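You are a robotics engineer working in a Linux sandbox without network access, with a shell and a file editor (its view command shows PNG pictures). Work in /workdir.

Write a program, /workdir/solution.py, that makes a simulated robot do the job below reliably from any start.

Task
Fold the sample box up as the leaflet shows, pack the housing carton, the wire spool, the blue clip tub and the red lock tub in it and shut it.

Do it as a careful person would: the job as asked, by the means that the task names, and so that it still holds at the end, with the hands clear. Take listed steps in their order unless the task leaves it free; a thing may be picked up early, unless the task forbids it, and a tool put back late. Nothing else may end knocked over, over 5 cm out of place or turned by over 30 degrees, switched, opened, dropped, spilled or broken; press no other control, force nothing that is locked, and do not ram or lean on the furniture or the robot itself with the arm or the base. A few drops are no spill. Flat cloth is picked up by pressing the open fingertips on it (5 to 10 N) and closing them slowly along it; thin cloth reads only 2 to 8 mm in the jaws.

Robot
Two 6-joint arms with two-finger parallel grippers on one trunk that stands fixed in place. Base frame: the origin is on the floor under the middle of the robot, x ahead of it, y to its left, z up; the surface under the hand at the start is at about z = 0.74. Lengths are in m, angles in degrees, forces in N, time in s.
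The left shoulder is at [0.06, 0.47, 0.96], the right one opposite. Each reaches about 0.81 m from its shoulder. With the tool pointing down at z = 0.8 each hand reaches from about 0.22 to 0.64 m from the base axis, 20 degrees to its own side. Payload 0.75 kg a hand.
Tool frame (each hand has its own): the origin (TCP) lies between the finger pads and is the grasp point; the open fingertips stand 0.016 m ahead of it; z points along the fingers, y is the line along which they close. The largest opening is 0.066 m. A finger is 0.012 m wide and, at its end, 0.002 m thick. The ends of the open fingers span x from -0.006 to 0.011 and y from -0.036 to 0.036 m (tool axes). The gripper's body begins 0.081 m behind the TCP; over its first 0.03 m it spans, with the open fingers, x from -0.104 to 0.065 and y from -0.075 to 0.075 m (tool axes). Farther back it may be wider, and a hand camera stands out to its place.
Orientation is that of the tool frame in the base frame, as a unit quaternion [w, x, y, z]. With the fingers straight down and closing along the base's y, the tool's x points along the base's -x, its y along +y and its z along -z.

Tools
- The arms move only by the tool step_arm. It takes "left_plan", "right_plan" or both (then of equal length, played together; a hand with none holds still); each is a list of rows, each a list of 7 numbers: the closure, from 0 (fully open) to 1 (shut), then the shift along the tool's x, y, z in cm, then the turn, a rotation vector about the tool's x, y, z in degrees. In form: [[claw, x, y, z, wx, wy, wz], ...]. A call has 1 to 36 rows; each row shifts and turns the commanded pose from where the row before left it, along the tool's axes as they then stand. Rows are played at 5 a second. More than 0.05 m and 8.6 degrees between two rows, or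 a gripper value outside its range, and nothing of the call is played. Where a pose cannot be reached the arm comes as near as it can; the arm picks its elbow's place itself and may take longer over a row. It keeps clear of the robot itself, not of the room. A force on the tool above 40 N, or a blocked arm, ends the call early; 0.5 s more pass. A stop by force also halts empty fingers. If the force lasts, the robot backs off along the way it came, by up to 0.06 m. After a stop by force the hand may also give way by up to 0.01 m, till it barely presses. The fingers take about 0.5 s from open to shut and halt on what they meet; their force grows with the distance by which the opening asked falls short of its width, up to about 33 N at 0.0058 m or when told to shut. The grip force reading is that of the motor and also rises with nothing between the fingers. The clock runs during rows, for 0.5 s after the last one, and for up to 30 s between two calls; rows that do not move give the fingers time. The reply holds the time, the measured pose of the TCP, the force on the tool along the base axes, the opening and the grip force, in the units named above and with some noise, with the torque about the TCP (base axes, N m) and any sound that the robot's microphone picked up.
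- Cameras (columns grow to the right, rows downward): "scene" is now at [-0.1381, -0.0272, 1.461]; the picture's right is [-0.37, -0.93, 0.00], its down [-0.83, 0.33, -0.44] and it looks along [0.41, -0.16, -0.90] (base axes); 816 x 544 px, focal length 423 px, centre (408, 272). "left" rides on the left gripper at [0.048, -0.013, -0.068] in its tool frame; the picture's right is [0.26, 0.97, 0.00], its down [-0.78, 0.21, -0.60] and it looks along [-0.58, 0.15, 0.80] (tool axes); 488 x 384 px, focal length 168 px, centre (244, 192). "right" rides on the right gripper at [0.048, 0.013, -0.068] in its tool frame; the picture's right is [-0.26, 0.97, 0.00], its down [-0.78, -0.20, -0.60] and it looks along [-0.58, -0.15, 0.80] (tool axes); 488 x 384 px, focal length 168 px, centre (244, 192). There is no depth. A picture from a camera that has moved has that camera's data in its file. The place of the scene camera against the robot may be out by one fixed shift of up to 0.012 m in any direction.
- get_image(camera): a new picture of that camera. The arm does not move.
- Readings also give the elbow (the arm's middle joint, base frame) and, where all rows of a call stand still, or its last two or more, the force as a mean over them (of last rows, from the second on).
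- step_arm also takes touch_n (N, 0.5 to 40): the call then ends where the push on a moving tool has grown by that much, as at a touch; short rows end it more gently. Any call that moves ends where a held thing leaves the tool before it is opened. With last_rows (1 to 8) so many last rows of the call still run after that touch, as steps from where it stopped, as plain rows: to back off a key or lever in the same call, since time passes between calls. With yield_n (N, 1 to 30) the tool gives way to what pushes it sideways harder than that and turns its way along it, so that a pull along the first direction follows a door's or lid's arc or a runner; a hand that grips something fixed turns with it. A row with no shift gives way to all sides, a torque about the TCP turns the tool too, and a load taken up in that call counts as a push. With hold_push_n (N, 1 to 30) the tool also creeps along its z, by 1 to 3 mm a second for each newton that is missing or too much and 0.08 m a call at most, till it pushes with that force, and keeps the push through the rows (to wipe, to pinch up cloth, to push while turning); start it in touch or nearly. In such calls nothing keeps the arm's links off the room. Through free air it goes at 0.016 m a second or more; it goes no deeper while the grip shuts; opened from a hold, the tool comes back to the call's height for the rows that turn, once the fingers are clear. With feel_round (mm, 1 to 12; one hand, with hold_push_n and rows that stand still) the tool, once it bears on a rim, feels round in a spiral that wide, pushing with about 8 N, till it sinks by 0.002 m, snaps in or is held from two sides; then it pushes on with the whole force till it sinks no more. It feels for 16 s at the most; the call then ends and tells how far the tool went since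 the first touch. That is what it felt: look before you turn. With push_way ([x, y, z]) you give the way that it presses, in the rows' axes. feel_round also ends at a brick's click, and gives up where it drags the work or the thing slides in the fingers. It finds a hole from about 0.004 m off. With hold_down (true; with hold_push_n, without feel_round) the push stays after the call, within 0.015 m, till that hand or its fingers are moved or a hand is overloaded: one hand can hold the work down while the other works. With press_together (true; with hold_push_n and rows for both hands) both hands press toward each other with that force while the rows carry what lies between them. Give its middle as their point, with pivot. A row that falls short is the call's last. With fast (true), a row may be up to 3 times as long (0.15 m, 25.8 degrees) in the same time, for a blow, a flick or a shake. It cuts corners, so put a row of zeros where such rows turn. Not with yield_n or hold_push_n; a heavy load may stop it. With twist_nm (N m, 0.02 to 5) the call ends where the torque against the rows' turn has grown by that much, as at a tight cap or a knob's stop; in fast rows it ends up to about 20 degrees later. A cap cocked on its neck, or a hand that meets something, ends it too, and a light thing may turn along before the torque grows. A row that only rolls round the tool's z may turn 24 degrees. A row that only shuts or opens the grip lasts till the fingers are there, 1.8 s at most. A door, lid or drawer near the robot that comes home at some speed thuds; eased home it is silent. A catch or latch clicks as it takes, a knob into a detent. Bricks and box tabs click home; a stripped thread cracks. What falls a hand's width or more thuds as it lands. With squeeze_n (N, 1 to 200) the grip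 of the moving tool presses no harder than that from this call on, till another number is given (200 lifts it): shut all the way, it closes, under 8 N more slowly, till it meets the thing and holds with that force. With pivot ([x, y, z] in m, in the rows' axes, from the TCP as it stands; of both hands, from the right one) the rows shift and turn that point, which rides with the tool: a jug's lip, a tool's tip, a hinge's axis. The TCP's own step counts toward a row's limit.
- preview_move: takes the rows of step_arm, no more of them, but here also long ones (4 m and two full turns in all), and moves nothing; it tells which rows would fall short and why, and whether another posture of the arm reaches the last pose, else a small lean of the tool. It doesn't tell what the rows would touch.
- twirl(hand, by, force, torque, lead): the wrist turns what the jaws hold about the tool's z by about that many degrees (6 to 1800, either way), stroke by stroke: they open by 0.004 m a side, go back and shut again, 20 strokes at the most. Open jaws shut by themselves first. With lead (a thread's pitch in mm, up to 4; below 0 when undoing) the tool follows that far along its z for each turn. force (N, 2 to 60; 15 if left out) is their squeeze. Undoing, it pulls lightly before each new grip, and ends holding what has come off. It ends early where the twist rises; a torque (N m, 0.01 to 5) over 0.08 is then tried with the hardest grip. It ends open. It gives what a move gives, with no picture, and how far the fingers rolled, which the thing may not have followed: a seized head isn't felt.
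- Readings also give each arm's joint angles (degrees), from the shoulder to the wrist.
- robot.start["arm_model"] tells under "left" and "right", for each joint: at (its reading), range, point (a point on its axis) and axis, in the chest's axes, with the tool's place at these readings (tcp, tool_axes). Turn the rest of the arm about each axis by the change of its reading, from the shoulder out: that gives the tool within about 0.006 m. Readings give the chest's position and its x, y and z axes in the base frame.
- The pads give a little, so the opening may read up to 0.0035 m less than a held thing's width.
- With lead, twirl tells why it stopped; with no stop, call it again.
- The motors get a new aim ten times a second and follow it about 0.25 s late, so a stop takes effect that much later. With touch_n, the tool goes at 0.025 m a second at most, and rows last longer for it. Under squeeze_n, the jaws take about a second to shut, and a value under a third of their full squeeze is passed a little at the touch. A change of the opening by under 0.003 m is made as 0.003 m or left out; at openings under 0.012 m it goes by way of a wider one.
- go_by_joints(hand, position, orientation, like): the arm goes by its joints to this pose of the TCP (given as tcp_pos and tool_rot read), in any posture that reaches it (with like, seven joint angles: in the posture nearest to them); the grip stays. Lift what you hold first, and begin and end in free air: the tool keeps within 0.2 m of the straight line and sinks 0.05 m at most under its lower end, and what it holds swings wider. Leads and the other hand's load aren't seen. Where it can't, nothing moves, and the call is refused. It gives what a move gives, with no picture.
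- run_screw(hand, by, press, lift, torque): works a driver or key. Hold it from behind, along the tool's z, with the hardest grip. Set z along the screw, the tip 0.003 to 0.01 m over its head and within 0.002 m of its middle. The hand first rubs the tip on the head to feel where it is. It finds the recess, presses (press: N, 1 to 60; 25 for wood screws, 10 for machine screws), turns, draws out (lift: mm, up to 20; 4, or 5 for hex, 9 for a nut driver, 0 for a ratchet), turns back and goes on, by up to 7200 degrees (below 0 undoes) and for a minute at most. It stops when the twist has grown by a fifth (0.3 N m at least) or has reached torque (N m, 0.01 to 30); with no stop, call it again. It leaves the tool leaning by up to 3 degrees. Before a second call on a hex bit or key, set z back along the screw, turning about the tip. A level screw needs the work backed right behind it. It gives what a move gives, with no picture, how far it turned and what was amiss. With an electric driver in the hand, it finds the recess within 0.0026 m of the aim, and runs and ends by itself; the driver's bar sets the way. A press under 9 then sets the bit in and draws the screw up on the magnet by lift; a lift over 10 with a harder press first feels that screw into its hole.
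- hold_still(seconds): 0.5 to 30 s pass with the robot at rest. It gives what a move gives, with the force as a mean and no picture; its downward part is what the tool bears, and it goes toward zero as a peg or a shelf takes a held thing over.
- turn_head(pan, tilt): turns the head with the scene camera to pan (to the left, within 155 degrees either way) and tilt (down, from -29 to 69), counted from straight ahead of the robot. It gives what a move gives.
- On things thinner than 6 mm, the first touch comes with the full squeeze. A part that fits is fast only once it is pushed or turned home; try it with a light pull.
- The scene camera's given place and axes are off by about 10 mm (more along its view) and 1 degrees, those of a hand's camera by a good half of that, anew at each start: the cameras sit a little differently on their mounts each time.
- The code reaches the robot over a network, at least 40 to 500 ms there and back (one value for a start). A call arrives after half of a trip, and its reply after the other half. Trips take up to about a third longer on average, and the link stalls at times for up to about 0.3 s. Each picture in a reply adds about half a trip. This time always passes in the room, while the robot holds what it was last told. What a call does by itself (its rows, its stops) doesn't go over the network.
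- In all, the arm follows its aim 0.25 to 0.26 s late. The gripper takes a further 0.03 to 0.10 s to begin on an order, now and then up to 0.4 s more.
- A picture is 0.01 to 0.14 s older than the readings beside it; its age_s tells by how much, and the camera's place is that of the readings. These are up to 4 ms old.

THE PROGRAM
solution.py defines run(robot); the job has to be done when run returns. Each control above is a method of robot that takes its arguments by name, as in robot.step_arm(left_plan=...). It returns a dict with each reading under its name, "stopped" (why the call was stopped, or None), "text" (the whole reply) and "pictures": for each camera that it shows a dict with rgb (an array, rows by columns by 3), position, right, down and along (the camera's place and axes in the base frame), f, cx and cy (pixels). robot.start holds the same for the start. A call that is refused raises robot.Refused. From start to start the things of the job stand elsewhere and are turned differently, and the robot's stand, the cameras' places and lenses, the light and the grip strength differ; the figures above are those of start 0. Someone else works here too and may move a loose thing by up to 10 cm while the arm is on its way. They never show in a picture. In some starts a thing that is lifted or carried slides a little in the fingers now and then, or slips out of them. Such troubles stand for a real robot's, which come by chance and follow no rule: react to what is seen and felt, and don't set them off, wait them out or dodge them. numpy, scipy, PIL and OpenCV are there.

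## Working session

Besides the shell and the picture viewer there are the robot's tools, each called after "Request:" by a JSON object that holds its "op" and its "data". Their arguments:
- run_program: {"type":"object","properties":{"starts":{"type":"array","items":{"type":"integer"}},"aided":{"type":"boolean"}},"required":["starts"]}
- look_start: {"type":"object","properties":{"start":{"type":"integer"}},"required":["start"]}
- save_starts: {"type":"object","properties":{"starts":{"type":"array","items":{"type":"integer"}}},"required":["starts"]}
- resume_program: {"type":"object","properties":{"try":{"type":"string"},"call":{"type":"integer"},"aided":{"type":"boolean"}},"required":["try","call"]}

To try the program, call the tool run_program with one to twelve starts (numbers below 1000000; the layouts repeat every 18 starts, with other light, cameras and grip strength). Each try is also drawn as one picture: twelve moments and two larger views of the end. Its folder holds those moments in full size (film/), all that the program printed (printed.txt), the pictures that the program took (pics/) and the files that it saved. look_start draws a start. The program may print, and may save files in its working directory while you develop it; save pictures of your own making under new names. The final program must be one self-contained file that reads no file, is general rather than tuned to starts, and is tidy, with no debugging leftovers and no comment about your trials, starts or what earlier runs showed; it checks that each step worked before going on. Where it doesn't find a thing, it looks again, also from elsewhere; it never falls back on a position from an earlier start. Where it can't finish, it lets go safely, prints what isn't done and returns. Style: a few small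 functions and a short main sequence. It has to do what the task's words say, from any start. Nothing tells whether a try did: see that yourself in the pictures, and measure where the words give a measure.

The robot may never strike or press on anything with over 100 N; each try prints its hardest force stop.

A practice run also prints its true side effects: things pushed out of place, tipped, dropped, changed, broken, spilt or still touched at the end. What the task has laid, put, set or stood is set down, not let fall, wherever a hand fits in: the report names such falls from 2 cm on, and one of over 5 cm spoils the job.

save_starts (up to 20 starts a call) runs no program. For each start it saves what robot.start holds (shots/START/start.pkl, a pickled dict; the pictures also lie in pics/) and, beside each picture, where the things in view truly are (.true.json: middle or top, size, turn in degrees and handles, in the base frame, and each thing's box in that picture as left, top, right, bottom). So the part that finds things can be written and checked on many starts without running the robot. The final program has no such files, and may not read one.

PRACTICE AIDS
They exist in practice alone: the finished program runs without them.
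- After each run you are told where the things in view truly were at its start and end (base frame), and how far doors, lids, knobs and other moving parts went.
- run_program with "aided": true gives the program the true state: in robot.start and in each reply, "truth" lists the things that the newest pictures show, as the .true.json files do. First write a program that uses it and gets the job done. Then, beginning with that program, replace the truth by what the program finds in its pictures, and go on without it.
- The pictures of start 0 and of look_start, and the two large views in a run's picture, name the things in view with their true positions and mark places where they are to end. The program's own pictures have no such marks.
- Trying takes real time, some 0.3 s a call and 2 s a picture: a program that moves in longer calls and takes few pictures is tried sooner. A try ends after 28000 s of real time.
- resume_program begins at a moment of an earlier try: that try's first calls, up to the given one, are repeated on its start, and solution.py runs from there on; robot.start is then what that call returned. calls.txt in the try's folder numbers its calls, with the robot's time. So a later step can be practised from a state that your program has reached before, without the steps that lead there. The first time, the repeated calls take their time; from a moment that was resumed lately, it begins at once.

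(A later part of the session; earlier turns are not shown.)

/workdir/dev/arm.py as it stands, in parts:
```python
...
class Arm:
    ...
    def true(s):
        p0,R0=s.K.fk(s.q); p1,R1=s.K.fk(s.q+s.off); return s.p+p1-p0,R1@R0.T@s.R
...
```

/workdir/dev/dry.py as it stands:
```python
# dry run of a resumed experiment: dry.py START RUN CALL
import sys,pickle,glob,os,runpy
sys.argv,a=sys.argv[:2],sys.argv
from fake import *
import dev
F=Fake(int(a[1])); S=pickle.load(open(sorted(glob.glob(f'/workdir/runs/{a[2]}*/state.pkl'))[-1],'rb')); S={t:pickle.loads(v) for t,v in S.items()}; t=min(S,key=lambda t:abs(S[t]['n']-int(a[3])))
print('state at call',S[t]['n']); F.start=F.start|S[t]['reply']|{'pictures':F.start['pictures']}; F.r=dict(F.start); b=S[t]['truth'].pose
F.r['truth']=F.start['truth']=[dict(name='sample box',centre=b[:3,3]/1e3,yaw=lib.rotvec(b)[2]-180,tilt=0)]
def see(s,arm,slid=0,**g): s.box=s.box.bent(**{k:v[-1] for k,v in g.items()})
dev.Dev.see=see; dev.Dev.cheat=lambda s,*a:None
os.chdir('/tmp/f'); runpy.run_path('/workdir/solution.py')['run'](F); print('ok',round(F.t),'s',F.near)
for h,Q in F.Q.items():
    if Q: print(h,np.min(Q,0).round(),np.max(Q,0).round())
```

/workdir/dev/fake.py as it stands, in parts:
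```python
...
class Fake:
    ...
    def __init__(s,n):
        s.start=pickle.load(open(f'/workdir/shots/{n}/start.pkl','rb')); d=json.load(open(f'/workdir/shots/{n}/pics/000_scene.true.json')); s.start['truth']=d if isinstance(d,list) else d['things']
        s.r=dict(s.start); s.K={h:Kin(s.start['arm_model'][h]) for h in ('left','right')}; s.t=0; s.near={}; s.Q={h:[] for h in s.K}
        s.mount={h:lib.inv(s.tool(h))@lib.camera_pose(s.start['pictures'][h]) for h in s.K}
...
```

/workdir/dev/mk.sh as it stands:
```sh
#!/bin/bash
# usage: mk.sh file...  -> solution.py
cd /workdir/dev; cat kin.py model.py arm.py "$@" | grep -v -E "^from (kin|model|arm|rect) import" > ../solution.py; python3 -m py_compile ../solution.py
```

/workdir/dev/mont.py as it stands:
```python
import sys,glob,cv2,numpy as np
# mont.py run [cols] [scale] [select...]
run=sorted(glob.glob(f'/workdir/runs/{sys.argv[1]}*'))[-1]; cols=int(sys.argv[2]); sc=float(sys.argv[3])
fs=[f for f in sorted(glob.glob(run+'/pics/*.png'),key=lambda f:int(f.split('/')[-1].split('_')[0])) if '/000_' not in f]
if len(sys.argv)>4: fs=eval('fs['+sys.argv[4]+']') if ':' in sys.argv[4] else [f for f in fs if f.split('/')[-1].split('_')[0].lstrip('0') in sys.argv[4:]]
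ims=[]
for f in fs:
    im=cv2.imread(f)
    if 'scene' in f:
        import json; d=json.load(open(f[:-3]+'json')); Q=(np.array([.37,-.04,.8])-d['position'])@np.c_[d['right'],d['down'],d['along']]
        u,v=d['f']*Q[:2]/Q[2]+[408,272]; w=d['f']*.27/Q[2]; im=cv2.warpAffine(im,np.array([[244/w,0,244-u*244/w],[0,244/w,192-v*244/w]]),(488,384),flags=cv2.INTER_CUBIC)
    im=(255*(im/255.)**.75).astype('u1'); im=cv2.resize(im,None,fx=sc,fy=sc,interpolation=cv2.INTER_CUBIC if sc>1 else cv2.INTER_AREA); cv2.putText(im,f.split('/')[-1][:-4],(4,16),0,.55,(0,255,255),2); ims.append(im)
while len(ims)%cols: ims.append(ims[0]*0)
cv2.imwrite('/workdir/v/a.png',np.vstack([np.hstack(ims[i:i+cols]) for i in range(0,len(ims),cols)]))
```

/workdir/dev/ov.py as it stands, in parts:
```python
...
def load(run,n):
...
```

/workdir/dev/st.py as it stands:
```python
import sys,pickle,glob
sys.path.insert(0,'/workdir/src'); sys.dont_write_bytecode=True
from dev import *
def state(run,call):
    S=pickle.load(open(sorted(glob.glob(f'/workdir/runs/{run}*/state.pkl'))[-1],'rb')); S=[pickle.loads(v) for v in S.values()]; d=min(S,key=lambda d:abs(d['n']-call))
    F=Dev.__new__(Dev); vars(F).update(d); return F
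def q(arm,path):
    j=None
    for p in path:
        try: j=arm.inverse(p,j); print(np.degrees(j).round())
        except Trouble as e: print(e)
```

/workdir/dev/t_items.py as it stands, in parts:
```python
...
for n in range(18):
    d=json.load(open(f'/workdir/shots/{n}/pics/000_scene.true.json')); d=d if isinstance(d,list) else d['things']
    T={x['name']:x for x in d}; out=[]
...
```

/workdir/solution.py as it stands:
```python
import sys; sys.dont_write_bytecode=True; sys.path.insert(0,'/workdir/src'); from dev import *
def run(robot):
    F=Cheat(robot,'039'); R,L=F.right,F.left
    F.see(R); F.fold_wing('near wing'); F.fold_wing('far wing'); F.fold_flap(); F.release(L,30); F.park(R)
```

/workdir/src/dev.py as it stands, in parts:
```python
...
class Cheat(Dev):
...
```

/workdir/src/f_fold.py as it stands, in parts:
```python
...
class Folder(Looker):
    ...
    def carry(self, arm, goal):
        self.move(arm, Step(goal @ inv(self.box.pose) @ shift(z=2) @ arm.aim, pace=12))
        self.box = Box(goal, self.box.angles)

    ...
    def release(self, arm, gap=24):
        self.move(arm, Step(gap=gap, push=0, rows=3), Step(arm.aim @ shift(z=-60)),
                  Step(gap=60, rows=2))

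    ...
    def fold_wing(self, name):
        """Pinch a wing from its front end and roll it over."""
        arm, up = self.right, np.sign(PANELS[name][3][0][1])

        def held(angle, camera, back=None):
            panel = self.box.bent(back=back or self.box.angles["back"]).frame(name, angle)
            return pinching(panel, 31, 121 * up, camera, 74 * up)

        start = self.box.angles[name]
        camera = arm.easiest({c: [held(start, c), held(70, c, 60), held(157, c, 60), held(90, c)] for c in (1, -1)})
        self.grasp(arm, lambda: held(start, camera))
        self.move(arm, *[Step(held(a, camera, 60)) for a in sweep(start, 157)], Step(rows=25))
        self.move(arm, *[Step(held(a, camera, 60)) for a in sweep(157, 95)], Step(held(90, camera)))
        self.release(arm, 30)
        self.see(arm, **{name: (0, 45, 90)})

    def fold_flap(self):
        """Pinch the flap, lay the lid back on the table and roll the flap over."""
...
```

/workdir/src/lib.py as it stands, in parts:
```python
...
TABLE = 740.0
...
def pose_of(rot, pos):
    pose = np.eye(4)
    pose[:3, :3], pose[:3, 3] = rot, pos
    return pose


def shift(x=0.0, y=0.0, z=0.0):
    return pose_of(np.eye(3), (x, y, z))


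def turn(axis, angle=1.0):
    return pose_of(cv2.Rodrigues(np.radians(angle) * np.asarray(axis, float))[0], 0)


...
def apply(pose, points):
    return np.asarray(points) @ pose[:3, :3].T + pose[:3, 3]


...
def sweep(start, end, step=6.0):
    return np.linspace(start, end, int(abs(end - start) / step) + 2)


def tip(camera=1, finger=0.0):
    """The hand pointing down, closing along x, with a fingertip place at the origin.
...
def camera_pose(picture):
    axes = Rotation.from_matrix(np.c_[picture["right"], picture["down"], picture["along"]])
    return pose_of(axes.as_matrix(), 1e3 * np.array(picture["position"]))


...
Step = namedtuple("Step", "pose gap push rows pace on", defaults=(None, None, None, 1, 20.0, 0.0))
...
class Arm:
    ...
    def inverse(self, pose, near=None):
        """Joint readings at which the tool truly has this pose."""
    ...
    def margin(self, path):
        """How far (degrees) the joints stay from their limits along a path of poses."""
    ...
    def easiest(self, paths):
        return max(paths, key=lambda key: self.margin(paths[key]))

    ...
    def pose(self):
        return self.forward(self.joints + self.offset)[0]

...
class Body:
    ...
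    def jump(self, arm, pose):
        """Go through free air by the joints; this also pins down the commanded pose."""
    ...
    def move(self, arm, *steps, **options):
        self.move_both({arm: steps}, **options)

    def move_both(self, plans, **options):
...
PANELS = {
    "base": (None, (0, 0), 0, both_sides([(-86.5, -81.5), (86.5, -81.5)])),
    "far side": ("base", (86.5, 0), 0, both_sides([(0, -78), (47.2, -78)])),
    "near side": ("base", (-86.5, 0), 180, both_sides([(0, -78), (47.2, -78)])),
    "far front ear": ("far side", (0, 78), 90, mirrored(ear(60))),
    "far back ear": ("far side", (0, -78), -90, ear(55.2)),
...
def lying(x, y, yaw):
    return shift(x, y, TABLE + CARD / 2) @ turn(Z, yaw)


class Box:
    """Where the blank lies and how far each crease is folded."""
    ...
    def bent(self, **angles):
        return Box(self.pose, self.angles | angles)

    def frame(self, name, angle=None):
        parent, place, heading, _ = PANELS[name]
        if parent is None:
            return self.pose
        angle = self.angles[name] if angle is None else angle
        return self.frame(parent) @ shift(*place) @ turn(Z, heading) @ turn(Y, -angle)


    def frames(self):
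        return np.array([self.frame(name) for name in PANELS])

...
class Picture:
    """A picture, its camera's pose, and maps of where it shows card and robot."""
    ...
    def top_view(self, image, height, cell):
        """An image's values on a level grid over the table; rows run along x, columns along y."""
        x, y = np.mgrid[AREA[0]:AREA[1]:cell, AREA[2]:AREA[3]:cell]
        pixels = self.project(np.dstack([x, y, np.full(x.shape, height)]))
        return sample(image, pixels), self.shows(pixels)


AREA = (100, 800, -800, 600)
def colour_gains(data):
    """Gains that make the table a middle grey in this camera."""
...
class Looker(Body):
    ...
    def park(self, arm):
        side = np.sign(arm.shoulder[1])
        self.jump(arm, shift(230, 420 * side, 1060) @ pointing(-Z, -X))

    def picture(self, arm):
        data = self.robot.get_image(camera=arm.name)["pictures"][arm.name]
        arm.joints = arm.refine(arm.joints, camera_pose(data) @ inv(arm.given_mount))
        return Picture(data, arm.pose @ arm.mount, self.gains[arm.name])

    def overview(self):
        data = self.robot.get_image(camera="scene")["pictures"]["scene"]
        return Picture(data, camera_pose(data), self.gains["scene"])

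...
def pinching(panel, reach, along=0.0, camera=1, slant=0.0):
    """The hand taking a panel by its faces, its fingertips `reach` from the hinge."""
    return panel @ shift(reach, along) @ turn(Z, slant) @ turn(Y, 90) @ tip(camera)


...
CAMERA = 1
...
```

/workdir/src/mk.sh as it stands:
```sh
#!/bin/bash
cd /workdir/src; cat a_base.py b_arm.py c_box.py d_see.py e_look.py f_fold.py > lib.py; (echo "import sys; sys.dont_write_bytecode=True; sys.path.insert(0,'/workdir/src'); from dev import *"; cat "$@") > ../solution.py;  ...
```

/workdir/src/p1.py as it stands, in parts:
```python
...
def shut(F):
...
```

```bash
cd /workdir/dev; cat > t_w.py <<'EOF'
from st import *
F=state('039',189); R=F.right
for name in ('near wing','far wing'):
  up=np.sign(PANELS[name][3][0][1])
  for c in (1,-1):
    for back in (45,60,75):
      held=lambda a,b:pinching(F.box.bent(back=b).frame(name,a),31,121*up,c,74*up)
      P=[held(0,36)]+[held(a,back) for a in (10,40,70,100,130,157)]
      j=None;Q=[]
      try:
        for p in P: j=R.inverse(p,j); Q.append(np.degrees(j))
      except Trouble: pass
      Q=np.array(Q); print(name,c,back,len(Q),round(R.margin(P)),*( [Q[0].round(),Q[-1].round(),Q[:,4].round()] if len(Q) else []))
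EOF
python3 t_w.py
```

```text
near wing 1 45 2 -1 [ 34.  -0. 172. 146.  49.  83.] [ 51. -19. 163. 134.  12. 121.] [49. 12.]
near wing 1 60 2 -1 [ 34.  -0. 172. 146.  49.  83.] [ 64. -16. 145. 171. -21.  90.] [ 49. -21.]
near wing 1 75 3 -1 [ 34.  -0. 172. 146.  49.  83.] [ 70.   2. 115. 171. -56. 119.] [ 49. -45. -56.]
near wing -1 45 7 6 [ 31.  -1. 172. 142.  48. -96.] [ 23.   4. 134.  57.  54. 138.] [48. 13. 13. 26. 38. 48. 54.]
near wing -1 60 2 -1 [ 31.  -1. 172. 142.  48. -96.] [ 62. -16. 145. 174. -21. -94.] [ 48. -21.]
near wing -1 75 3 -1 [ 31.  -1. 172. 142.  48. -96.] [ 69.   2. 115. 171. -56. -62.] [ 48. -45. -56.]
far wing 1 45 7 22 [  5.  34. 101.  61.  73. 146.] [ 23.   4. 133.  74.  27.  -8.] [73. 70. 65. 56. 44. 32. 27.]
far wing 1 60 1 -1 [  5.  34. 101.  61.  73. 146.] [  5.  34. 101.  61.  73. 146.] [73.]
far wing 1 75 1 -1 [  5.  34. 101.  61.  73. 146.] [  5.  34. 101.  61.  73. 146.] [73.]
far wing -1 45 6 -1 [  5.  35.  99.  60.  74. -33.] [  26.    5.  125.   50.   31. -135.] [74. 70. 65. 56. 44. 31.]
far wing -1 60 7 35 [  5.  35.  99.  60.  74. -33.] [  37.    3.  121.   19.   29. -127.] [74. 73. 72. 66. 55. 42. 29.]
far wing -1 75 7 34 [  5.  35.  99.  60.  74. -33.] [  48.   12.  103.   -4.   49. -102.] [74. 85. 88. 84. 74. 61. 49.]
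```

```bash
cd /workdir/dev; cat > t_w.py <<'EOF'
from st import *
F=state('039',189); R=F.right
def qual(arm,P):
    j=None;Q=[]
    try:
        for p in P: j=arm.inverse(p,j); Q.append(j)
    except Trouble: return -1,0
    Q=np.array(Q); return round(np.degrees(np.abs(Q[:,:,None]-arm.limits).min())),round(np.degrees(Q[:,4].min()))
for x,y,yaw in [(330,-30,0),(350,-30,0),(375,-30,0),(400,-30,0),(350,0,0),(375,0,0),(375,-30,15),(375,-30,-15),(375,-60,0),(350,-30,15),(350,-30,-15)]:
  out=[]
  for name in ('near wing','far wing'):
    up=np.sign(PANELS[name][3][0][1]); B=Box(lying(x,y,yaw),F.box.angles)
    for back in (40,55):
      best=[]
      for c in (1,-1):
        held=lambda a,b:pinching(B.bent(back=b).frame(name,a),31,121*up,c,74*up)
        best.append(qual(R,[held(0,36)@shift(z=-75),held(0,36)]+[held(a,back) for a in (10,25,40,70,100,130,157)]))
      out.append(max(best))
  print(x,y,yaw,out)
EOF
python3 t_w.py
```

```text
330 -30 0 [(4, 19), (4, 12), (24, 33), (28, 27)]
350 -30 0 [(8, 21), (8, 13), (22, 34), (27, 28)]
375 -30 0 [(12, 24), (12, 15), (19, 35), (26, 30)]
400 -30 0 [(17, 26), (16, 17), (16, 37), (23, 33)]
350 0 0 [(8, 17), (8, 11), (20, 31), (30, 27)]
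375 0 0 [(13, 20), (12, 13), (17, 32), (26, 30)]
375 -30 15 [(36, 43), (26, 33), (-1, 0), (-1, 0)]
375 -30 -15 [(2, 5), (2, 19), (27, 21), (42, 20)]
375 -60 0 [(13, 29), (13, 18), (21, 38), (19, 32)]
350 -30 15 [(31, 41), (26, 31), (8, 48), (6, 42)]
350 -30 -15 [(2, 9), (2, 22), (30, 20), (45, 19)]
```

```bash
cd /workdir; sed -i "s/camera, 60)/camera, 45)/g; s/c, 60)/c, 45)/g" src/f_fold.py; cat > src/e13.py <<'EOF'
def run(robot):
    F=Cheat(robot,'039'); R,L=F.right,F.left
    F.see(R); F.move(L,Step(push=0)); F.carry(L,lying(362,-32,8)); F.move(L,Step(shift(z=-2)@L.aim,push=12,rows=2)); F.see(R)
    F.fold_wing('near wing'); F.fold_wing('far wing'); F.fold_flap(); F.release(L,30); F.park(R)
EOF
src/mk.sh e13.py; cd dev; python3 dry.py 17 039 186 2>&1 | tail -5
```

```text
state at call 186
ok 78 s {('grasp', 935, 'plat'): -3, ('fold_wing', 5, 'plat'): -3}
left [55. 37. 71. -2. 61. 57.] [57. 46. 76. -2. 70. 65.]
right [-12. -36.  96. -22.   9. -95.] [ 50.  34. 176. 143.  93. 160.]
```

```bash
cd /workdir; sed -i "s/lying(362,-32,8)/lying(372,-32,7)/" src/e13.py; src/mk.sh e13.py; cd dev; python3 dry.py 17 039 186 2>&1 | tail -3
```

```text
ok 79 s {('grasp', 935, 'plat'): -3, ('fold_wing', 5, 'plat'): -3}
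left [54. 38. 69. -2. 61. 57.] [57. 47. 76. -2. 71. 63.]
right [-12. -36.  96. -22.   9. -95.] [ 50.  34. 176. 143.  93. 160.]
```

Request:
{"op": "resume_program", "data": {"try": "039_start17", "call": 186, "aided": true}}

```text
start 17: the program ran to its end; ended at 547 s after 34 calls; force stops 0; side effects: none; picture: runs/041_start17/film.png
truly, at the start (base frame, m): sample box middle [0.405, -0.088, 0.741], turned -167.0 degrees; housing carton middle [0.526, 0.156, 0.751], turned 96.0 degrees; sample box inside top [0.406, -0.09, 0.743], turned -167.0 degrees; wire spool middle [0.642, 0.203, 0.751], turned 96.0 degrees; blue clip tub middle [0.338, 0.178, 0.751], turned 103.0 degrees; red lock tub middle [0.302, 0.339, 0.751], turned -3.0 degrees; sample box right side middle [0.298, -0.113, 0.741], turned to 0.0 degrees (shut 90.0, open 0.0); sample box front wall middle [0.381, 0.014, 0.741], turned to -0.0 degrees (shut 90.0, open 0.0); sample box right front ear middle [0.274, -0.009, 0.741], turned to -0.0 degrees (shut 90.0, open 0.0); sample box wall top middle [0.375, 0.041, 0.741], turned to -0.0 degrees (shut 90.0, open 0.0); sample box inner wall middle [0.369, 0.066, 0.741], turned to 0.0 degrees (shut 90.0, open 0.0); sample box back wall middle [0.43, -0.19, 0.741], turned to -0.0 degrees (shut 90.0, open 0.0); sample box right back ear middle [0.323, -0.215, 0.741], turned to 0.0 degrees (shut 90.0, open 0.0); sample box left side middle [0.513, -0.063, 0.741], turned to 0.0 degrees (shut 90.0, open 0.0); sample box left front ear middle [0.488, 0.042, 0.741], turned to -0.0 degrees (shut 90.0, open 0.0); black lead plug middle [0.467, 0.406, 0.746], turned -90.0 degrees
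truly, at the end (base frame, m): sample box middle [0.373, -0.028, 0.741], turned -173.0 degrees; housing carton middle [0.526, 0.156, 0.751], turned 96.0 degrees; sample box inside top [0.373, -0.03, 0.743], turned -173.0 degrees; blue clip tub middle [0.446, 0.268, 0.751], turned 104.0 degrees; red lock tub middle [0.302, 0.339, 0.751], turned -3.0 degrees; sample box wall top middle [0.363, 0.05, 0.789], turned to 89.5 degrees (shut 90.0, open 0.0); sample box inner wall middle [0.364, 0.046, 0.765], turned to 89.7 degrees (shut 90.0, open 0.0); sample box front wall middle [0.363, 0.053, 0.765], turned to 89.4 degrees (shut 90.0, open 0.0); sample box left side middle [0.459, -0.018, 0.765], turned to 89.3 degrees (shut 90.0, open 0.0); sample box right side middle [0.287, -0.039, 0.765], turned to 89.3 degrees (shut 90.0, open 0.0); sample box left back ear middle [0.443, -0.101, 0.765], turned to 83.6 degrees (shut 90.0, open 0.0); sample box right back ear middle [0.323, -0.116, 0.765], turned to 84.9 degrees (shut 90.0, open 0.0); sample box back wall middle [0.386, -0.132, 0.746], turned to 12.1 degrees (shut 90.0, open 0.0); sample box lid middle [0.398, -0.229, 0.767], turned to -0.6 degrees (shut 90.0, open 0.0); sample box left lid wing middle [0.48, -0.219, 0.785], turned to 86.0 degrees (shut 90.0, open 0.0); sample box right lid wing middle [0.315, -0.239, 0.785], turned to 86.5 degrees (shut 90.0, open 0.0)
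truly, parts that move: sample box right side turns from 90 (shut) to 0 (open) degrees: 0 at the start, 0 to 89.3 on the way, 89.3 at the end; sample box front wall turns from 90 (shut) to 0 (open) degrees: -0 at the start, -0 to 90.5 on the way, 89.4 at the end; sample box right front ear turns from 90 (shut) to 0 (open) degrees: -0 at the start, -0 to 89.6 on the way, 89.6 at the end; sample box wall top turns from 90 (shut) to 0 (open) degrees: -0 at the start, -0 to 90.7 on the way, 89.5 at the end; sample box inner wall turns from 90 (shut) to 0 (open) degrees: 0 at the start, 0 to 90 on the way, 89.7 at the end; sample box back wall turns from 90 (shut) to 0 (open) degrees: -0 at the start, -1.6 to 87.5 on the way, 12.1 at the end; sample box right back ear turns from 90 (shut) to 0 (open) degrees: 0 at the start, 0 to 84.9 on the way, 84.9 at the end; sample box left side turns from 90 (shut) to 0 (open) degrees: 0 at the start, 0 to 89.3 on the way, 89.3 at the end
```

```bash
cd /workdir; cat runs/041*/out.txt
```

```text
186 resumed at 462.1 462.1
188 run l 0,74,19 e -0,2,-1 g8/27 F6 fs=89 ns=89 ffe=96 fbe=85 nfe=90 nbe=85 front=90 top=91 inner=90 back=36 @=329,-32,-2
189 carry l -1,73,20 e 0,2,-2 g8/27 F19 @=371,-28,7(2, 1)
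190 run l -0,73,19 e 2,1,-1 g8/28 F21 @=372,-29,7
193 grasp r -131,-270,132 e -2,0,1 g40/0 F7 
195 grasp r -113,-224,99 e -0,-0,1 g2/33 F8 
197 fold_win r -58,-201,126 e -3,-4,-1 r -0,-1,2 g4/34 F14 lid=-7 flap=-19 nw=148 @=374,-29,7
198 fold_win r -83,-207,123 e -0,-2,0 g2/34 F5 lid=-3 flap=-7 nw=89 @=373,-29,7
199 release r -85,-242,169 e -2,1,-0 g60/0 F8 nw=86
202 grasp r 129,-273,127 e -1,1,-0 g40/0 F20 
204 grasp r 112,-225,93 e -1,0,-2 g2/33 F6 
206 fold_win r 55,-206,121 e 1,-5,-2 r 0,1,-2 g4/33 F5 lid=-6 flap=-18 fw=147 @=373,-29,7(2, 1)
207 fold_win r 82,-209,120 e -1,-1,-1 g2/33 F5 lid=-4 flap=-7 fw=90 @=373,-29,7(0, 1)
208 release r 81,-246,165 e -1,1,-2 g60/0 F7 lid=-2 fw=86 @=373,-29,7
211 grasp r -1,-319,145 e -1,1,-2 g40/0 F3 
213 grasp r -0,-266,117 e -1,0,-3 g2/33 F4 
214 fold_fla r 1,-289,25 e 1,-1,-1 g2/33 F12 flap=79
215 fold_fla r -1,-278,15 e -2,-1,-5 g2/34 F12 flap=126
216 fold_fla r 0,-255,118 e -0,-1,-1 g2/33 F7 lid=1 flap=72
217 release r -1,-237,175 e -2,2,-2 g60/0 F7 
219 release l -2,73,79 e 1,1,-1 g60/0 F9 lid=-1 @=373,-28,7
```

```bash
cd /workdir; cat > src/e14.py <<'EOF'
def run(robot):
    F=Cheat(robot,'041'); R,L=F.right,F.left
    F.see(L); shut(F); F.park(L); F.park(R); F.overview()
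EOF
src/mk.sh p1.py e14.py; cd dev; python3 dry.py 17 041 220 2>&1 | tail -3; tail -1 ../runs/041*/calls.txt
```

```text
ok 40 s {('shut', 40, 'hands'): 15}
left [ 16. -35. 102.  -1.  26.   7.] [ 46.  34. 121.  55.  95.  20.]
right [ -5. -36.  78.   4.  42. -57.] [ 48.  41. 121.  66.  93.  29.]
220 546.6 s go_by_joints
```

Request:
{"op": "resume_program", "data": {"try": "041_start17", "call": 220, "aided": true}}

```text
start 17: the program crashed; ended at 570 s after 11 calls; force stops 1, the hardest at 40 N; side effects: sample box roll is still touched; sample box lid is still touched; sample box flap is still touched; picture: runs/042_start17/film.png
truly, at the start (base frame, m): sample box middle [0.405, -0.088, 0.741], turned -167.0 degrees; housing carton middle [0.526, 0.156, 0.751], turned 96.0 degrees; sample box inside top [0.406, -0.09, 0.743], turned -167.0 degrees; wire spool middle [0.642, 0.203, 0.751], turned 96.0 degrees; blue clip tub middle [0.338, 0.178, 0.751], turned 103.0 degrees; red lock tub middle [0.302, 0.339, 0.751], turned -3.0 degrees; sample box right side middle [0.298, -0.113, 0.741], turned to 0.0 degrees (shut 90.0, open 0.0); sample box front wall middle [0.381, 0.014, 0.741], turned to -0.0 degrees (shut 90.0, open 0.0); sample box right front ear middle [0.274, -0.009, 0.741], turned to -0.0 degrees (shut 90.0, open 0.0); sample box wall top middle [0.375, 0.041, 0.741], turned to -0.0 degrees (shut 90.0, open 0.0); sample box inner wall middle [0.369, 0.066, 0.741], turned to 0.0 degrees (shut 90.0, open 0.0); sample box back wall middle [0.43, -0.19, 0.741], turned to -0.0 degrees (shut 90.0, open 0.0); sample box right back ear middle [0.323, -0.215, 0.741], turned to 0.0 degrees (shut 90.0, open 0.0); sample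 box left side middle [0.513, -0.063, 0.741], turned to 0.0 degrees (shut 90.0, open 0.0); sample box left front ear middle [0.488, 0.042, 0.741], turned to -0.0 degrees (shut 90.0, open 0.0); black lead plug middle [0.467, 0.406, 0.746], turned -90.0 degrees
truly, at the end (base frame, m): sample box middle [0.377, -0.021, 0.741], turned -173.0 degrees; housing carton middle [0.526, 0.156, 0.751], turned 96.0 degrees; sample box inside top [0.377, -0.023, 0.743], turned -173.0 degrees; wire spool middle [0.642, 0.203, 0.751], turned 96.0 degrees; blue clip tub middle [0.446, 0.268, 0.751], turned 104.0 degrees; red lock tub middle [0.302, 0.339, 0.751], turned -3.0 degrees; sample box wall top middle [0.367, 0.057, 0.789], turned to 89.5 degrees (shut 90.0, open 0.0); sample box lid middle [0.379, -0.038, 0.83], turned to 57.1 degrees (shut 90.0, open 0.0); sample box front wall middle [0.367, 0.06, 0.765], turned to 89.3 degrees (shut 90.0, open 0.0); sample box lid flap middle [0.369, 0.041, 0.861], turned to 65.8 degrees (shut 90.0, open 0.0); sample box left lid wing middle [0.46, -0.015, 0.817], turned to 86.9 degrees (shut 90.0, open 0.0); sample box right lid wing middle [0.296, -0.037, 0.817], turned to 86.9 degrees (shut 90.0, open 0.0); sample box back wall middle [0.388, -0.102, 0.765], turned to 90.0 degrees (shut 90.0, open 0.0); sample box left side middle [0.463, -0.01, 0.765], turned to 89.2 degrees (shut 90.0, open 0.0); sample box left back ear middle [0.447, -0.091, 0.765], turned to 89.6 degrees (shut 90.0, open 0.0); sample box right side middle [0.291, -0.032, 0.765], turned to 89.2 degrees (shut 90.0, open 0.0)
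truly, parts that move: sample box right side turns from 90 (shut) to 0 (open) degrees: 0 at the start, 0 to 89.3 on the way, 89.2 at the end; sample box front wall turns from 90 (shut) to 0 (open) degrees: -0 at the start, -0 to 90.5 on the way, 89.3 at the end; sample box right front ear turns from 90 (shut) to 0 (open) degrees: -0 at the start, -0 to 90 on the way, 89.6 at the end; sample box wall top turns from 90 (shut) to 0 (open) degrees: -0 at the start, -0 to 90.7 on the way, 89.5 at the end; sample box inner wall turns from 90 (shut) to 0 (open) degrees: 0 at the start, 0 to 90 on the way, 89.6 at the end; sample box back wall turns from 90 (shut) to 0 (open) degrees: -0 at the start, -0 to 90.6 on the way, 90 at the end; sample box right back ear turns from 90 (shut) to 0 (open) degrees: 0 at the start, 0 to 84.9 on the way, 84.9 at the end; sample box left side turns from 90 (shut) to 0 (open) degrees: 0 at the start, 0 to 89.3 on the way, 89.2 at the end
Traceback (most recent call last):
  File "solution.py", line 40, in run
    F.see(L); shut(F); F.park(L); F.park(R); F.overview()
              ~~~~^^^
  File "solution.py", line 33, in shut
    F.move(right,*go(i))
    ~~~~~~^^^^^^^^^^^^^^
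  File "/workdir/src/lib.py", line 250, in move
    self.move_both({arm: steps}, **options)
    ~~~~~~~~~~~~~~^^^^^^^^^^^^^^^^^^^^^^^^^
  File "/workdir/src/dev.py", line 32, in move_both
    try: Folder.move_both(s,plans,**k); s.save()
         ~~~~~~~~~~~~~~~~^^^^^^^^^^^^^
  File "/workdir/src/lib.py", line 264, in move_both
    raise Trouble(self.reply["stopped"] or "a hand fell short")
lib.Trouble: stopped in row 7 (right hand): the force on the tool passed its limit at 40 N (the readings are from after the stop); the commanded pose is now the measured one
```

```bash
cd /workdir; cat runs/042*/out.txt; python3 dev/mont.py 042 3 1 -6:
```

```text
220 resumed at 546.6 546.6
223 shut l 1,69,51 e 0,3,-0 g10/0 F21 fs=89 ns=89 ffe=96 fbe=84 nfe=90 nbe=85 front=89 top=90 inner=90 back=12 flap=72 fw=86 nw=86 @=373,-28,7(2, 2)
225 shut r -1,-275,2 e -1,0,1 g0/26 F10 
226 shut r -1,-210,134 e -2,0,0 g0/26 F8 lid=4 @=373,-28,7(4, 3)
227 shut r 1,-95,173 e 1,1,1 g0/26 F13 lid=8
228 shut r 1,-54,147 e 1,-1,0 g0/26 F13 lid=16 @=373,-27,7(4, 4)
229 shut r 3,-7,102 e 3,-5,4 g0/26 F26 back=91 lid=56 flap=69 @=373,-26,7(2, 2)
231 shut r 3,-9,99 e 0,0,0 g0/26 F7 flap=66 @=377,-21,7 stopped in row 7 (right hand): the force on the tool passed its limit 
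```

```bash
cd /workdir; python3 - <<'EOF'
import cv2,glob,numpy as np
f=cv2.imread(glob.glob('/workdir/runs/042*/film.png')[0]); a=f[690:830,230:440]; a=cv2.resize(a,None,fx=3,fy=3,interpolation=cv2.INTER_CUBIC); b=f[600:1000,705:1215]
p=cv2.imread(sorted(glob.glob('/workdir/runs/042*/pics/*left.png'))[-1])
H=420; ims=[cv2.resize(i,None,fx=H/i.shape[0],fy=H/i.shape[0]) for i in (a,b,p)]
cv2.imwrite('v/a.png',(255*(np.hstack(ims)/255)**.65).astype('u1'))
EOF
```

```text
(no output)
```

View /workdir/v/a.png

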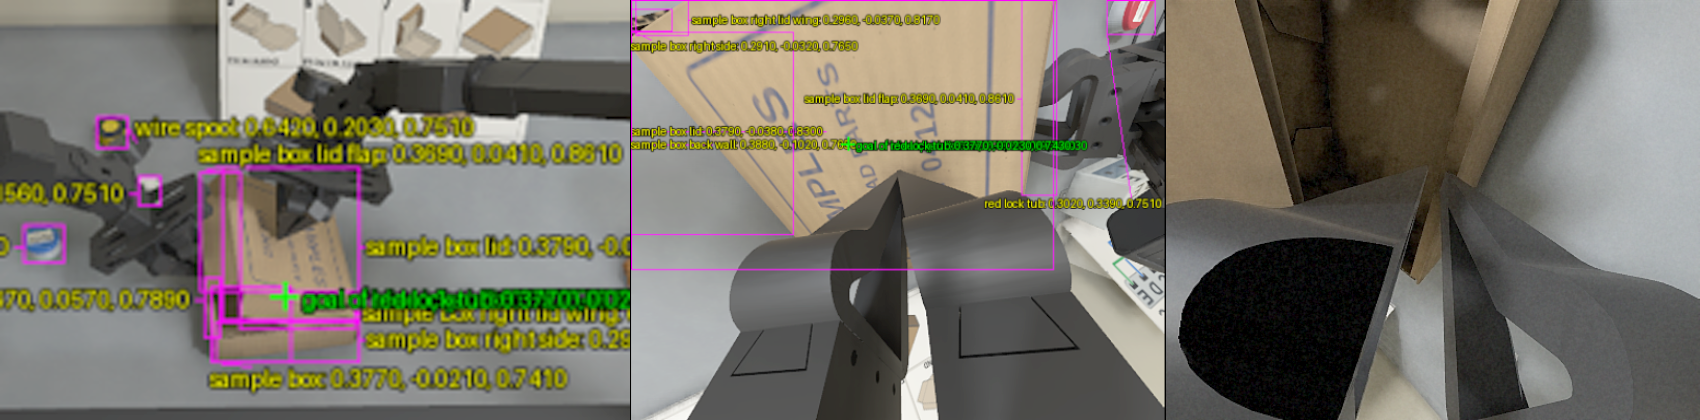

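```bash
cd /workdir; cat > src/e14.py <<'EOF'
def poking(F,name,reach,depth,lean,camera,**angles):
    place=apply(F.box.bent(**angles).frame(name),(reach,0,-depth))
    return pose_of(F.box.pose[:3,:3],place)@turn(X,-lean)@turn(Z,90)@tip(camera)
def shut(F):
    left,right=F.left,F.right
    def under(back,lid,reach,lean,camera):
        depth=2.5+(154.4-reach)*np.tan(np.radians(max(0,102-lean-back-lid)))
        return poking(F,'lid',reach,depth,-lean,camera,back=back,lid=lid)
    b,l=F.box.angles['back'],F.box.angles['lid']
    way=[(b-5,l,140,45),(50,l,135,42),(88,0,125,35),(90,20,100,30),(90,44,55,22),(90,68,55,20),(90,79,55,20),(90,90,55,20)]
    camera=right.easiest({c:[under(*w,c) for w in way] for c in (1,-1)})
    def go(i,**k): return [Step(under(*w,camera),0,**k) for w in np.linspace(way[i],way[i+1],8)[1:]]
    def flap(lid,angle,reach): return Step(poking(F,'flap',reach,2.5,45,CAMERA,back=90,lid=lid,flap=angle),0,0,pace=8)
    horn=poking(F,'top',4,1.5,42,CAMERA)
    F.jump(left,shift(z=50)@horn); F.move(left,Step(gap=0),Step(horn,pace=10),Step(push=14,rows=3))
    out=-F.box.pose[:3,1]*45
    F.jump(right,shift(*out)@shift(z=60)@under(*way[0],camera)); F.move(right,Step(shift(*out)@under(*way[0],camera),0,pace=12),Step(under(*way[0],camera),pace=10))
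    F.move(right,*go(0),*go(1),*go(2)); F.move(right,*go(3))
    F.move(left,Step(push=0,rows=2),flap(68,55,60))
    F.move(right,*go(4)); F.picture(left)
    F.move(left,flap(68,50,24),*[flap(68,a,24) for a in sweep(60,108)]); F.picture(left)
    F.move_both({right:go(5),left:[flap(*w) for w in np.linspace((68,108,24),(79,104,20),8)[1:]]}); F.picture(left)
    F.move(right,Step(under(90,84,55,20,camera),push=4,rows=3))
    F.move(left,flap(79,30,50))
    F.move(right,Step(under(*way[-1],camera),push=6,rows=4),Step(push=14,rows=3),Step(rows=30)); F.picture(left)
    F.move(right,Step(push=0),Step(shift(z=15)@right.aim,pace=3),Step(shift(z=90)@right.aim),Step(rows=15)); F.picture(left)
def run(robot):
    F=Cheat(robot,'041'); R,L=F.right,F.left
    F.see(L); shut(F); F.park(L); F.park(R); F.overview()
EOF
src/mk.sh e14.py; cd dev; python3 dry.py 17 041 220 2>&1 | tail -3
```

```text
ok 51 s {}
left [ 16. -35. 106.  -1.  25. -31.] [ 45.  34. 121.  89.  95.  19.]
right [ -5. -36.  83.   4.  44. -57.] [ 45.  38. 121.  66.  93.  29.]
```

Request:
{"op": "resume_program", "data": {"try": "041_start17", "call": 220, "aided": true}}

```text
start 17: the program ran to its end; ended at 601 s after 24 calls; force stops 0; side effects: none; picture: runs/043_start17/film.png
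truly, at the start (base frame, m): sample box middle [0.405, -0.088, 0.741], turned -167.0 degrees; housing carton middle [0.526, 0.156, 0.751], turned 96.0 degrees; sample box inside top [0.406, -0.09, 0.743], turned -167.0 degrees; wire spool middle [0.642, 0.203, 0.751], turned 96.0 degrees; blue clip tub middle [0.338, 0.178, 0.751], turned 103.0 degrees; red lock tub middle [0.302, 0.339, 0.751], turned -3.0 degrees; sample box right side middle [0.298, -0.113, 0.741], turned to 0.0 degrees (shut 90.0, open 0.0); sample box front wall middle [0.381, 0.014, 0.741], turned to -0.0 degrees (shut 90.0, open 0.0); sample box right front ear middle [0.274, -0.009, 0.741], turned to -0.0 degrees (shut 90.0, open 0.0); sample box wall top middle [0.375, 0.041, 0.741], turned to -0.0 degrees (shut 90.0, open 0.0); sample box inner wall middle [0.369, 0.066, 0.741], turned to 0.0 degrees (shut 90.0, open 0.0); sample box back wall middle [0.43, -0.19, 0.741], turned to -0.0 degrees (shut 90.0, open 0.0); sample box right back ear middle [0.323, -0.215, 0.741], turned to 0.0 degrees (shut 90.0, open 0.0); sample box left side middle [0.513, -0.063, 0.741], turned to 0.0 degrees (shut 90.0, open 0.0); sample box left front ear middle [0.488, 0.042, 0.741], turned to -0.0 degrees (shut 90.0, open 0.0); black lead plug middle [0.467, 0.406, 0.746], turned -90.0 degrees
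truly, at the end (base frame, m): housing carton middle [0.526, 0.156, 0.751], turned 96.0 degrees; sample box inside top [0.372, -0.031, 0.743], turned -173.0 degrees; wire spool middle [0.642, 0.203, 0.751], turned 96.0 degrees; blue clip tub middle [0.446, 0.268, 0.751], turned 104.0 degrees; red lock tub middle [0.302, 0.339, 0.751], turned -3.0 degrees; black test lead middle [0.348, 0.429, 0.743]; red test lead middle [0.348, 0.527, 0.743]; orange t-shirt middle [0.411, -0.549, 0.77], its own corners (two of the hem, then the upper outer ends) [[0.357, -0.567, 0.741], [0.369, -0.504, 0.741], [0.398, -0.453, 0.741], [0.457, -0.571, 0.745]], the middle of its top edge [0.4, -0.496, 0.771], 21% lying open; black lead plug middle [0.467, 0.406, 0.746], turned -90.0 degrees; black lead plug middle [0.467, 0.452, 0.746], turned -90.0 degrees; red lead plug middle [0.467, 0.504, 0.746], turned -90.0 degrees; red lead plug middle [0.467, 0.55, 0.746], turned -90.0 degrees; green lead plug middle [0.467, 0.602, 0.746], turned -90.0 degrees; sample box back wall middle [0.382, -0.111, 0.765], turned to 87.9 degrees (shut 90.0, open 0.0)
truly, parts that move: sample box right side turns from 90 (shut) to 0 (open) degrees: 0 at the start, 0 to 89.7 on the way, 89.7 at the end; sample box front wall turns from 90 (shut) to 0 (open) degrees: -0 at the start, -0 to 90.3 on the way, 89.4 at the end; sample box right front ear turns from 90 (shut) to 0 (open) degrees: -0 at the start, -0 to -0 on the way, -0 at the end; sample box wall top turns from 90 (shut) to 0 (open) degrees: -0 at the start, -0 to 89.5 on the way, 89.3 at the end; sample box inner wall turns from 90 (shut) to 0 (open) degrees: 0 at the start, 0 to 89.8 on the way, 89.8 at the end; sample box back wall turns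 from 90 (shut) to 0 (open) degrees: -0 at the start, -0 to 90.5 on the way, 87.9 at the end; sample box right back ear turns from 90 (shut) to 0 (open) degrees: 0 at the start, 0 to 90 on the way, 89.4 at the end; sample box left side turns from 90 (shut) to 0 (open) degrees: 0 at the start, 0 to 89.7 on the way, 89.7 at the end
```

```bash
cd /workdir; cat runs/043*/out.txt; python3 dev/mont.py 043 3 1 -6:
```

```text
220 resumed at 546.6 546.6
223 shut l 1,75,48 e 0,2,-0 r 1,-2,-2 g0/24 F20 fs=89 ns=89 ffe=96 fbe=84 nfe=90 nbe=85 front=89 top=90 inner=90 back=12 flap=72 fw=86 nw=86 @=373,-28,7(2, 2)
225 shut r -1,-274,2 e -2,1,-0 g0/26 F12 
226 shut r 2,-57,143 e 2,-2,1 g0/26 F15 back=90 lid=15 @=373,-28,7(4, 4)
227 shut r 2,-49,93 e 2,2,5 g0/25 F11 fbe=90 nbe=90 lid=42 @=373,-27,7(2, 1)
228 shut l -1,105,74 e -2,-0,0 g0/24 F14 @=373,-27,7
229 shut r 2,-37,73 e 2,1,3 g0/26 F12 lid=64 @=373,-26,7
231 shut l 0,58,80 e 1,1,-0 g0/24 F14 flap=105 @=374,-26,7
233 shut r 1,-35,64 e 2,0,3 g0/26 F10 lid=74 flap=98
233 shut l 1,65,55 e 2,2,-1 g0/24 F4 
235 shut r 1,-34,53 e -0,-2,-2 g0/25 F8 back=87 lid=88 flap=90 fw=88 nw=88 @=372,-28,7
236 shut l 2,112,62 e 0,0,-1 g0/24 F13 
238 shut r 1,-33,46 e -1,-3,-4 r -2,-1,2 g0/26 F15 lid=95 flap=85 @=372,-30,7
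240 shut r 2,-29,142 e -1,0,2 g0/26 F6 @=371,-30,7
```

View /workdir/v/a.png

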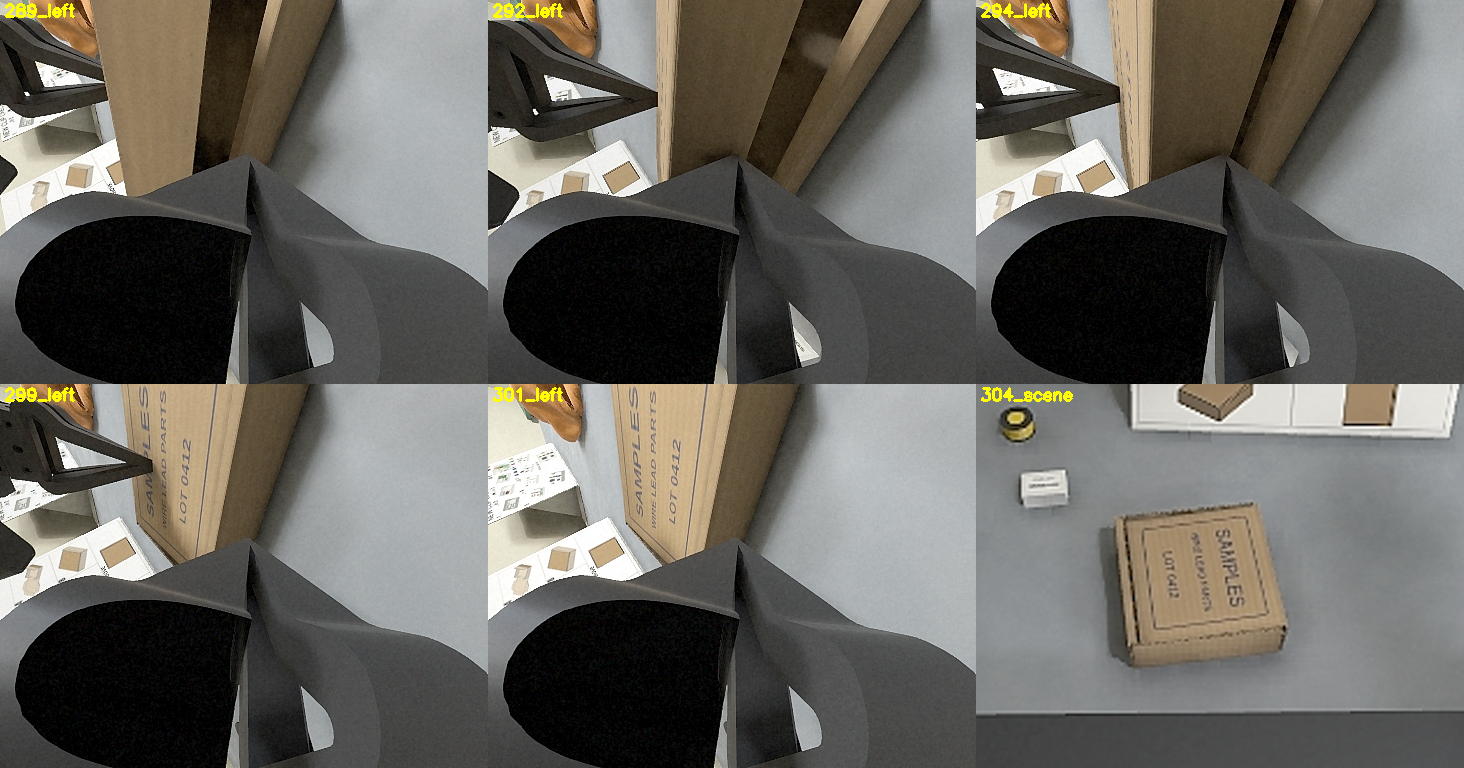

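```bash
cd /workdir/dev; cat > maps.py <<'EOF'
import sys,pickle,json,numpy as np,cv2
sys.path.insert(0,'/workdir/src'); sys.dont_write_bytecode=True
from lib import *
ims=[]
for n in range(18):
    S=pickle.load(open(f'/workdir/shots/{n}/start.pkl','rb')); d=S['pictures']['scene']; P=Picture(d,camera_pose(d),colour_gains(d))
    im,v=P.top_view(P.rgb,TABLE,3); im=(255*(np.clip(im*v[...,None],0,255)/255)**.8).astype('u1')[::-1,::-1,::-1].copy()
    px=lambda x,y:(int((AREA[3]-y)/3),int((AREA[1]-x)/3))
    T=json.load(open(f'/workdir/shots/{n}/pics/000_scene.true.json')); T=T if isinstance(T,list) else T['things']
    for t in T:
        if not t['name'].startswith('sample') and 'centre' in t: cv2.circle(im,px(t['centre'][0]*1e3,t['centre'][1]*1e3),8,(255,0,255),1)
    B=Box(lying(350,-30,0))
    for f,(*_,o) in zip(B.frames(),PANELS.values()):
        cv2.polylines(im,[np.array([px(*p[:2]) for p in apply(f,[(u,v,0) for u,v in o])])],True,(0,255,0),1)
    cv2.putText(im,str(n),(4,20),0,.7,(0,255,255),2); ims.append(im[:215])
ims+= [ims[0]*0]*2
cv2.imwrite('/workdir/v/a.png',np.vstack([np.hstack(ims[i:i+4]) for i in range(0,20,4)]))
EOF
python3 maps.py
```

```text
(no output)
```

View /workdir/v/a.png

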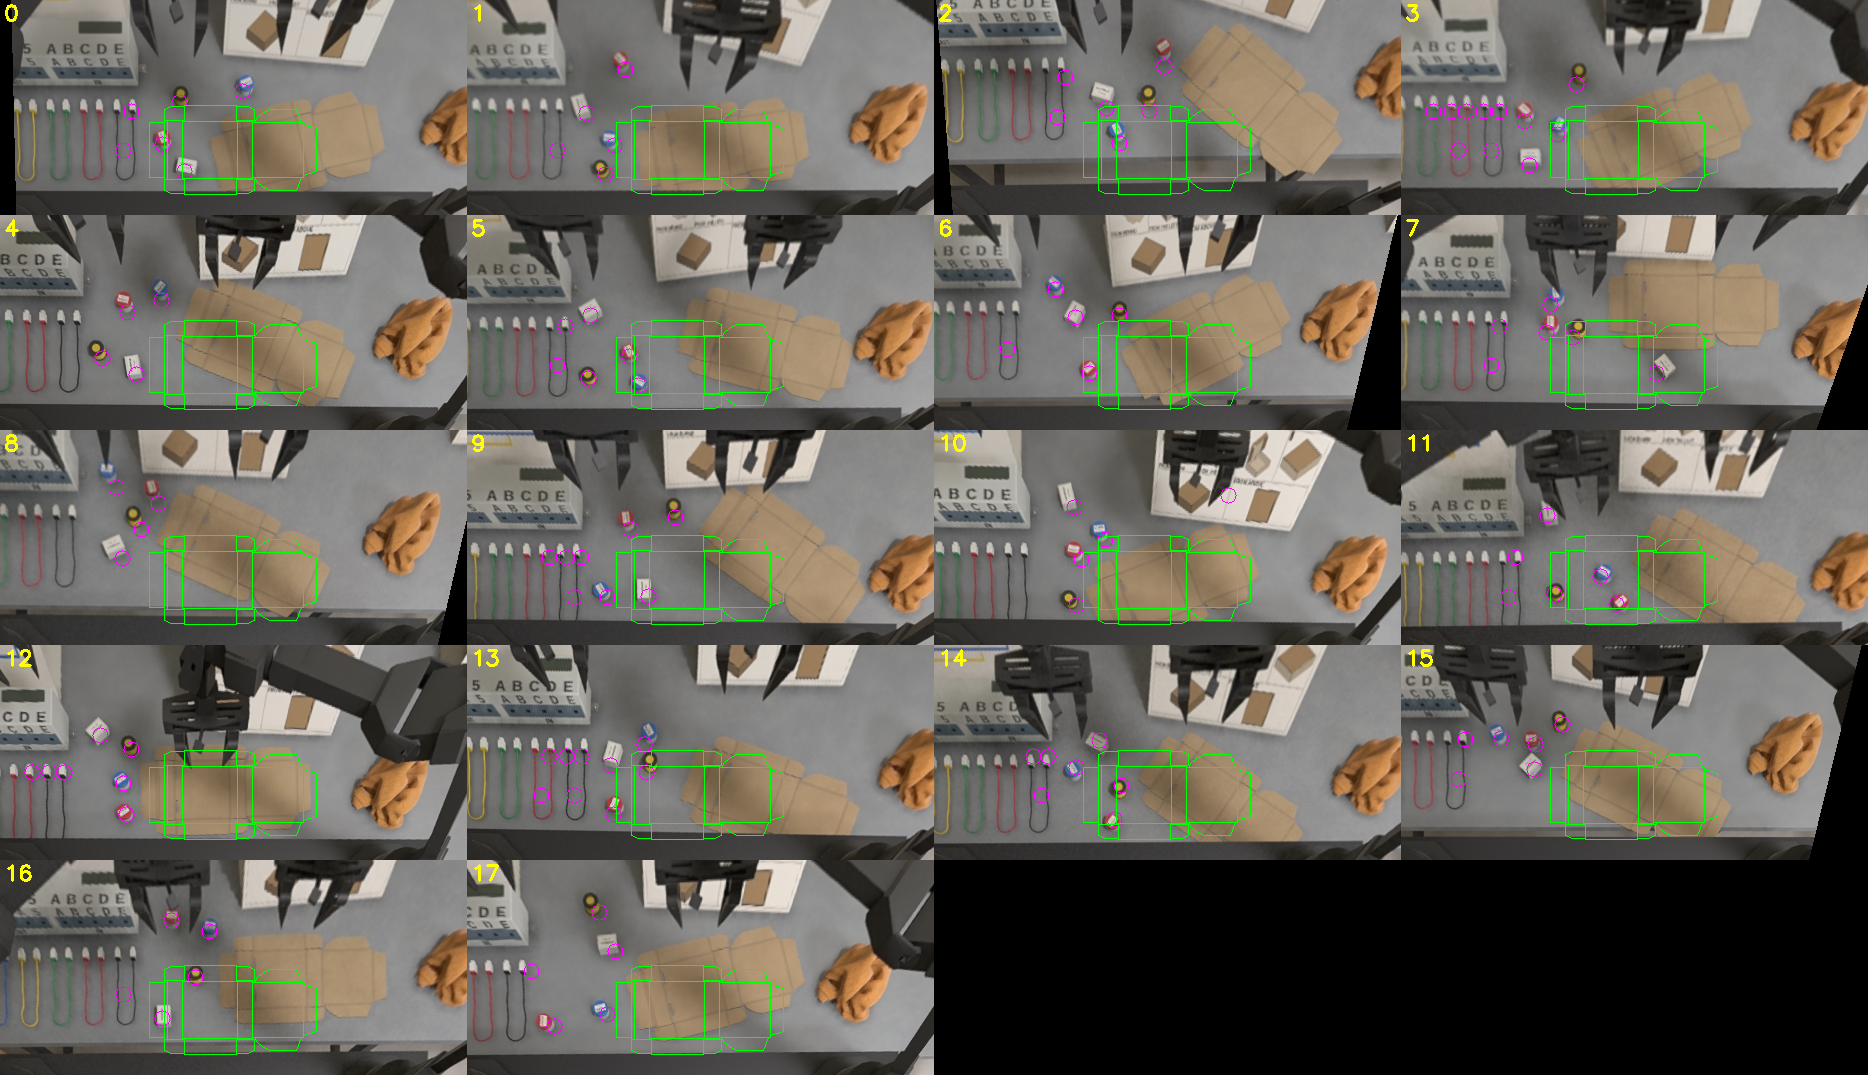

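```bash
cd /workdir; python3 - <<'EOF'
import json,glob,collections,numpy as np
N=collections.defaultdict(dict)
for n in range(18):
    for f in glob.glob(f'shots/{n}/pics/*.true.json'):
        T=json.load(open(f)); T=T if isinstance(T,list) else T['things']
        for t in T: N[t['name']].setdefault(n,t)
for k,v in N.items():
    if not k.startswith('sample') and 'lead' not in k or 'tester' in k: print(k,len(v),{a:b for a,b in list(v.values())[0].items() if a in('centre','size','yaw','tilt')},list(v)[:6])
print({n:np.round(np.array(t['centre'][:2])*1e3).astype(int).tolist() for n,t in N['black test lead'].items()})
print({n:np.round(np.array(t['centre'][:2])*1e3).astype(int).tolist() for n,t in N['orange t-shirt'].items()})
EOF
```

```text
housing carton 18 {'centre': [0.286, 0.046, 0.751], 'size': [0.054, 0.038, 0.022], 'yaw': -101.0, 'tilt': 0} [0, 1, 2, 3, 4, 5]
wire spool 18 {'centre': [0.492, 0.062, 0.751], 'size': [0.044, 0.044, 0.022], 'yaw': -16.0, 'tilt': 0} [0, 1, 2, 3, 4, 5]
blue clip tub 18 {'centre': [0.525, -0.127, 0.751], 'size': [0.044, 0.044, 0.022], 'yaw': 113.0, 'tilt': 0} [0, 1, 2, 3, 4, 5]
red lock tub 18 {'centre': [0.368, 0.114, 0.751], 'size': [0.044, 0.044, 0.022], 'yaw': 20.0, 'tilt': 0} [0, 1, 2, 3, 4, 5]
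leaflet 1 {'centre': [0.605, -0.282, 0.873], 'size': [0.42, 0.193, 0.265], 'yaw': -96.0, 'tilt': 0} [10]
{0: [348, 229], 1: [348, 329], 2: [448, 229], 3: [348, 329], 5: [348, 329], 6: [398, 379], 7: [348, 329], 9: [298, 279], 11: [298, 279], 13: [348, 279], 14: [348, 279], 15: [398, 429], 16: [398, 229]}
{}
```

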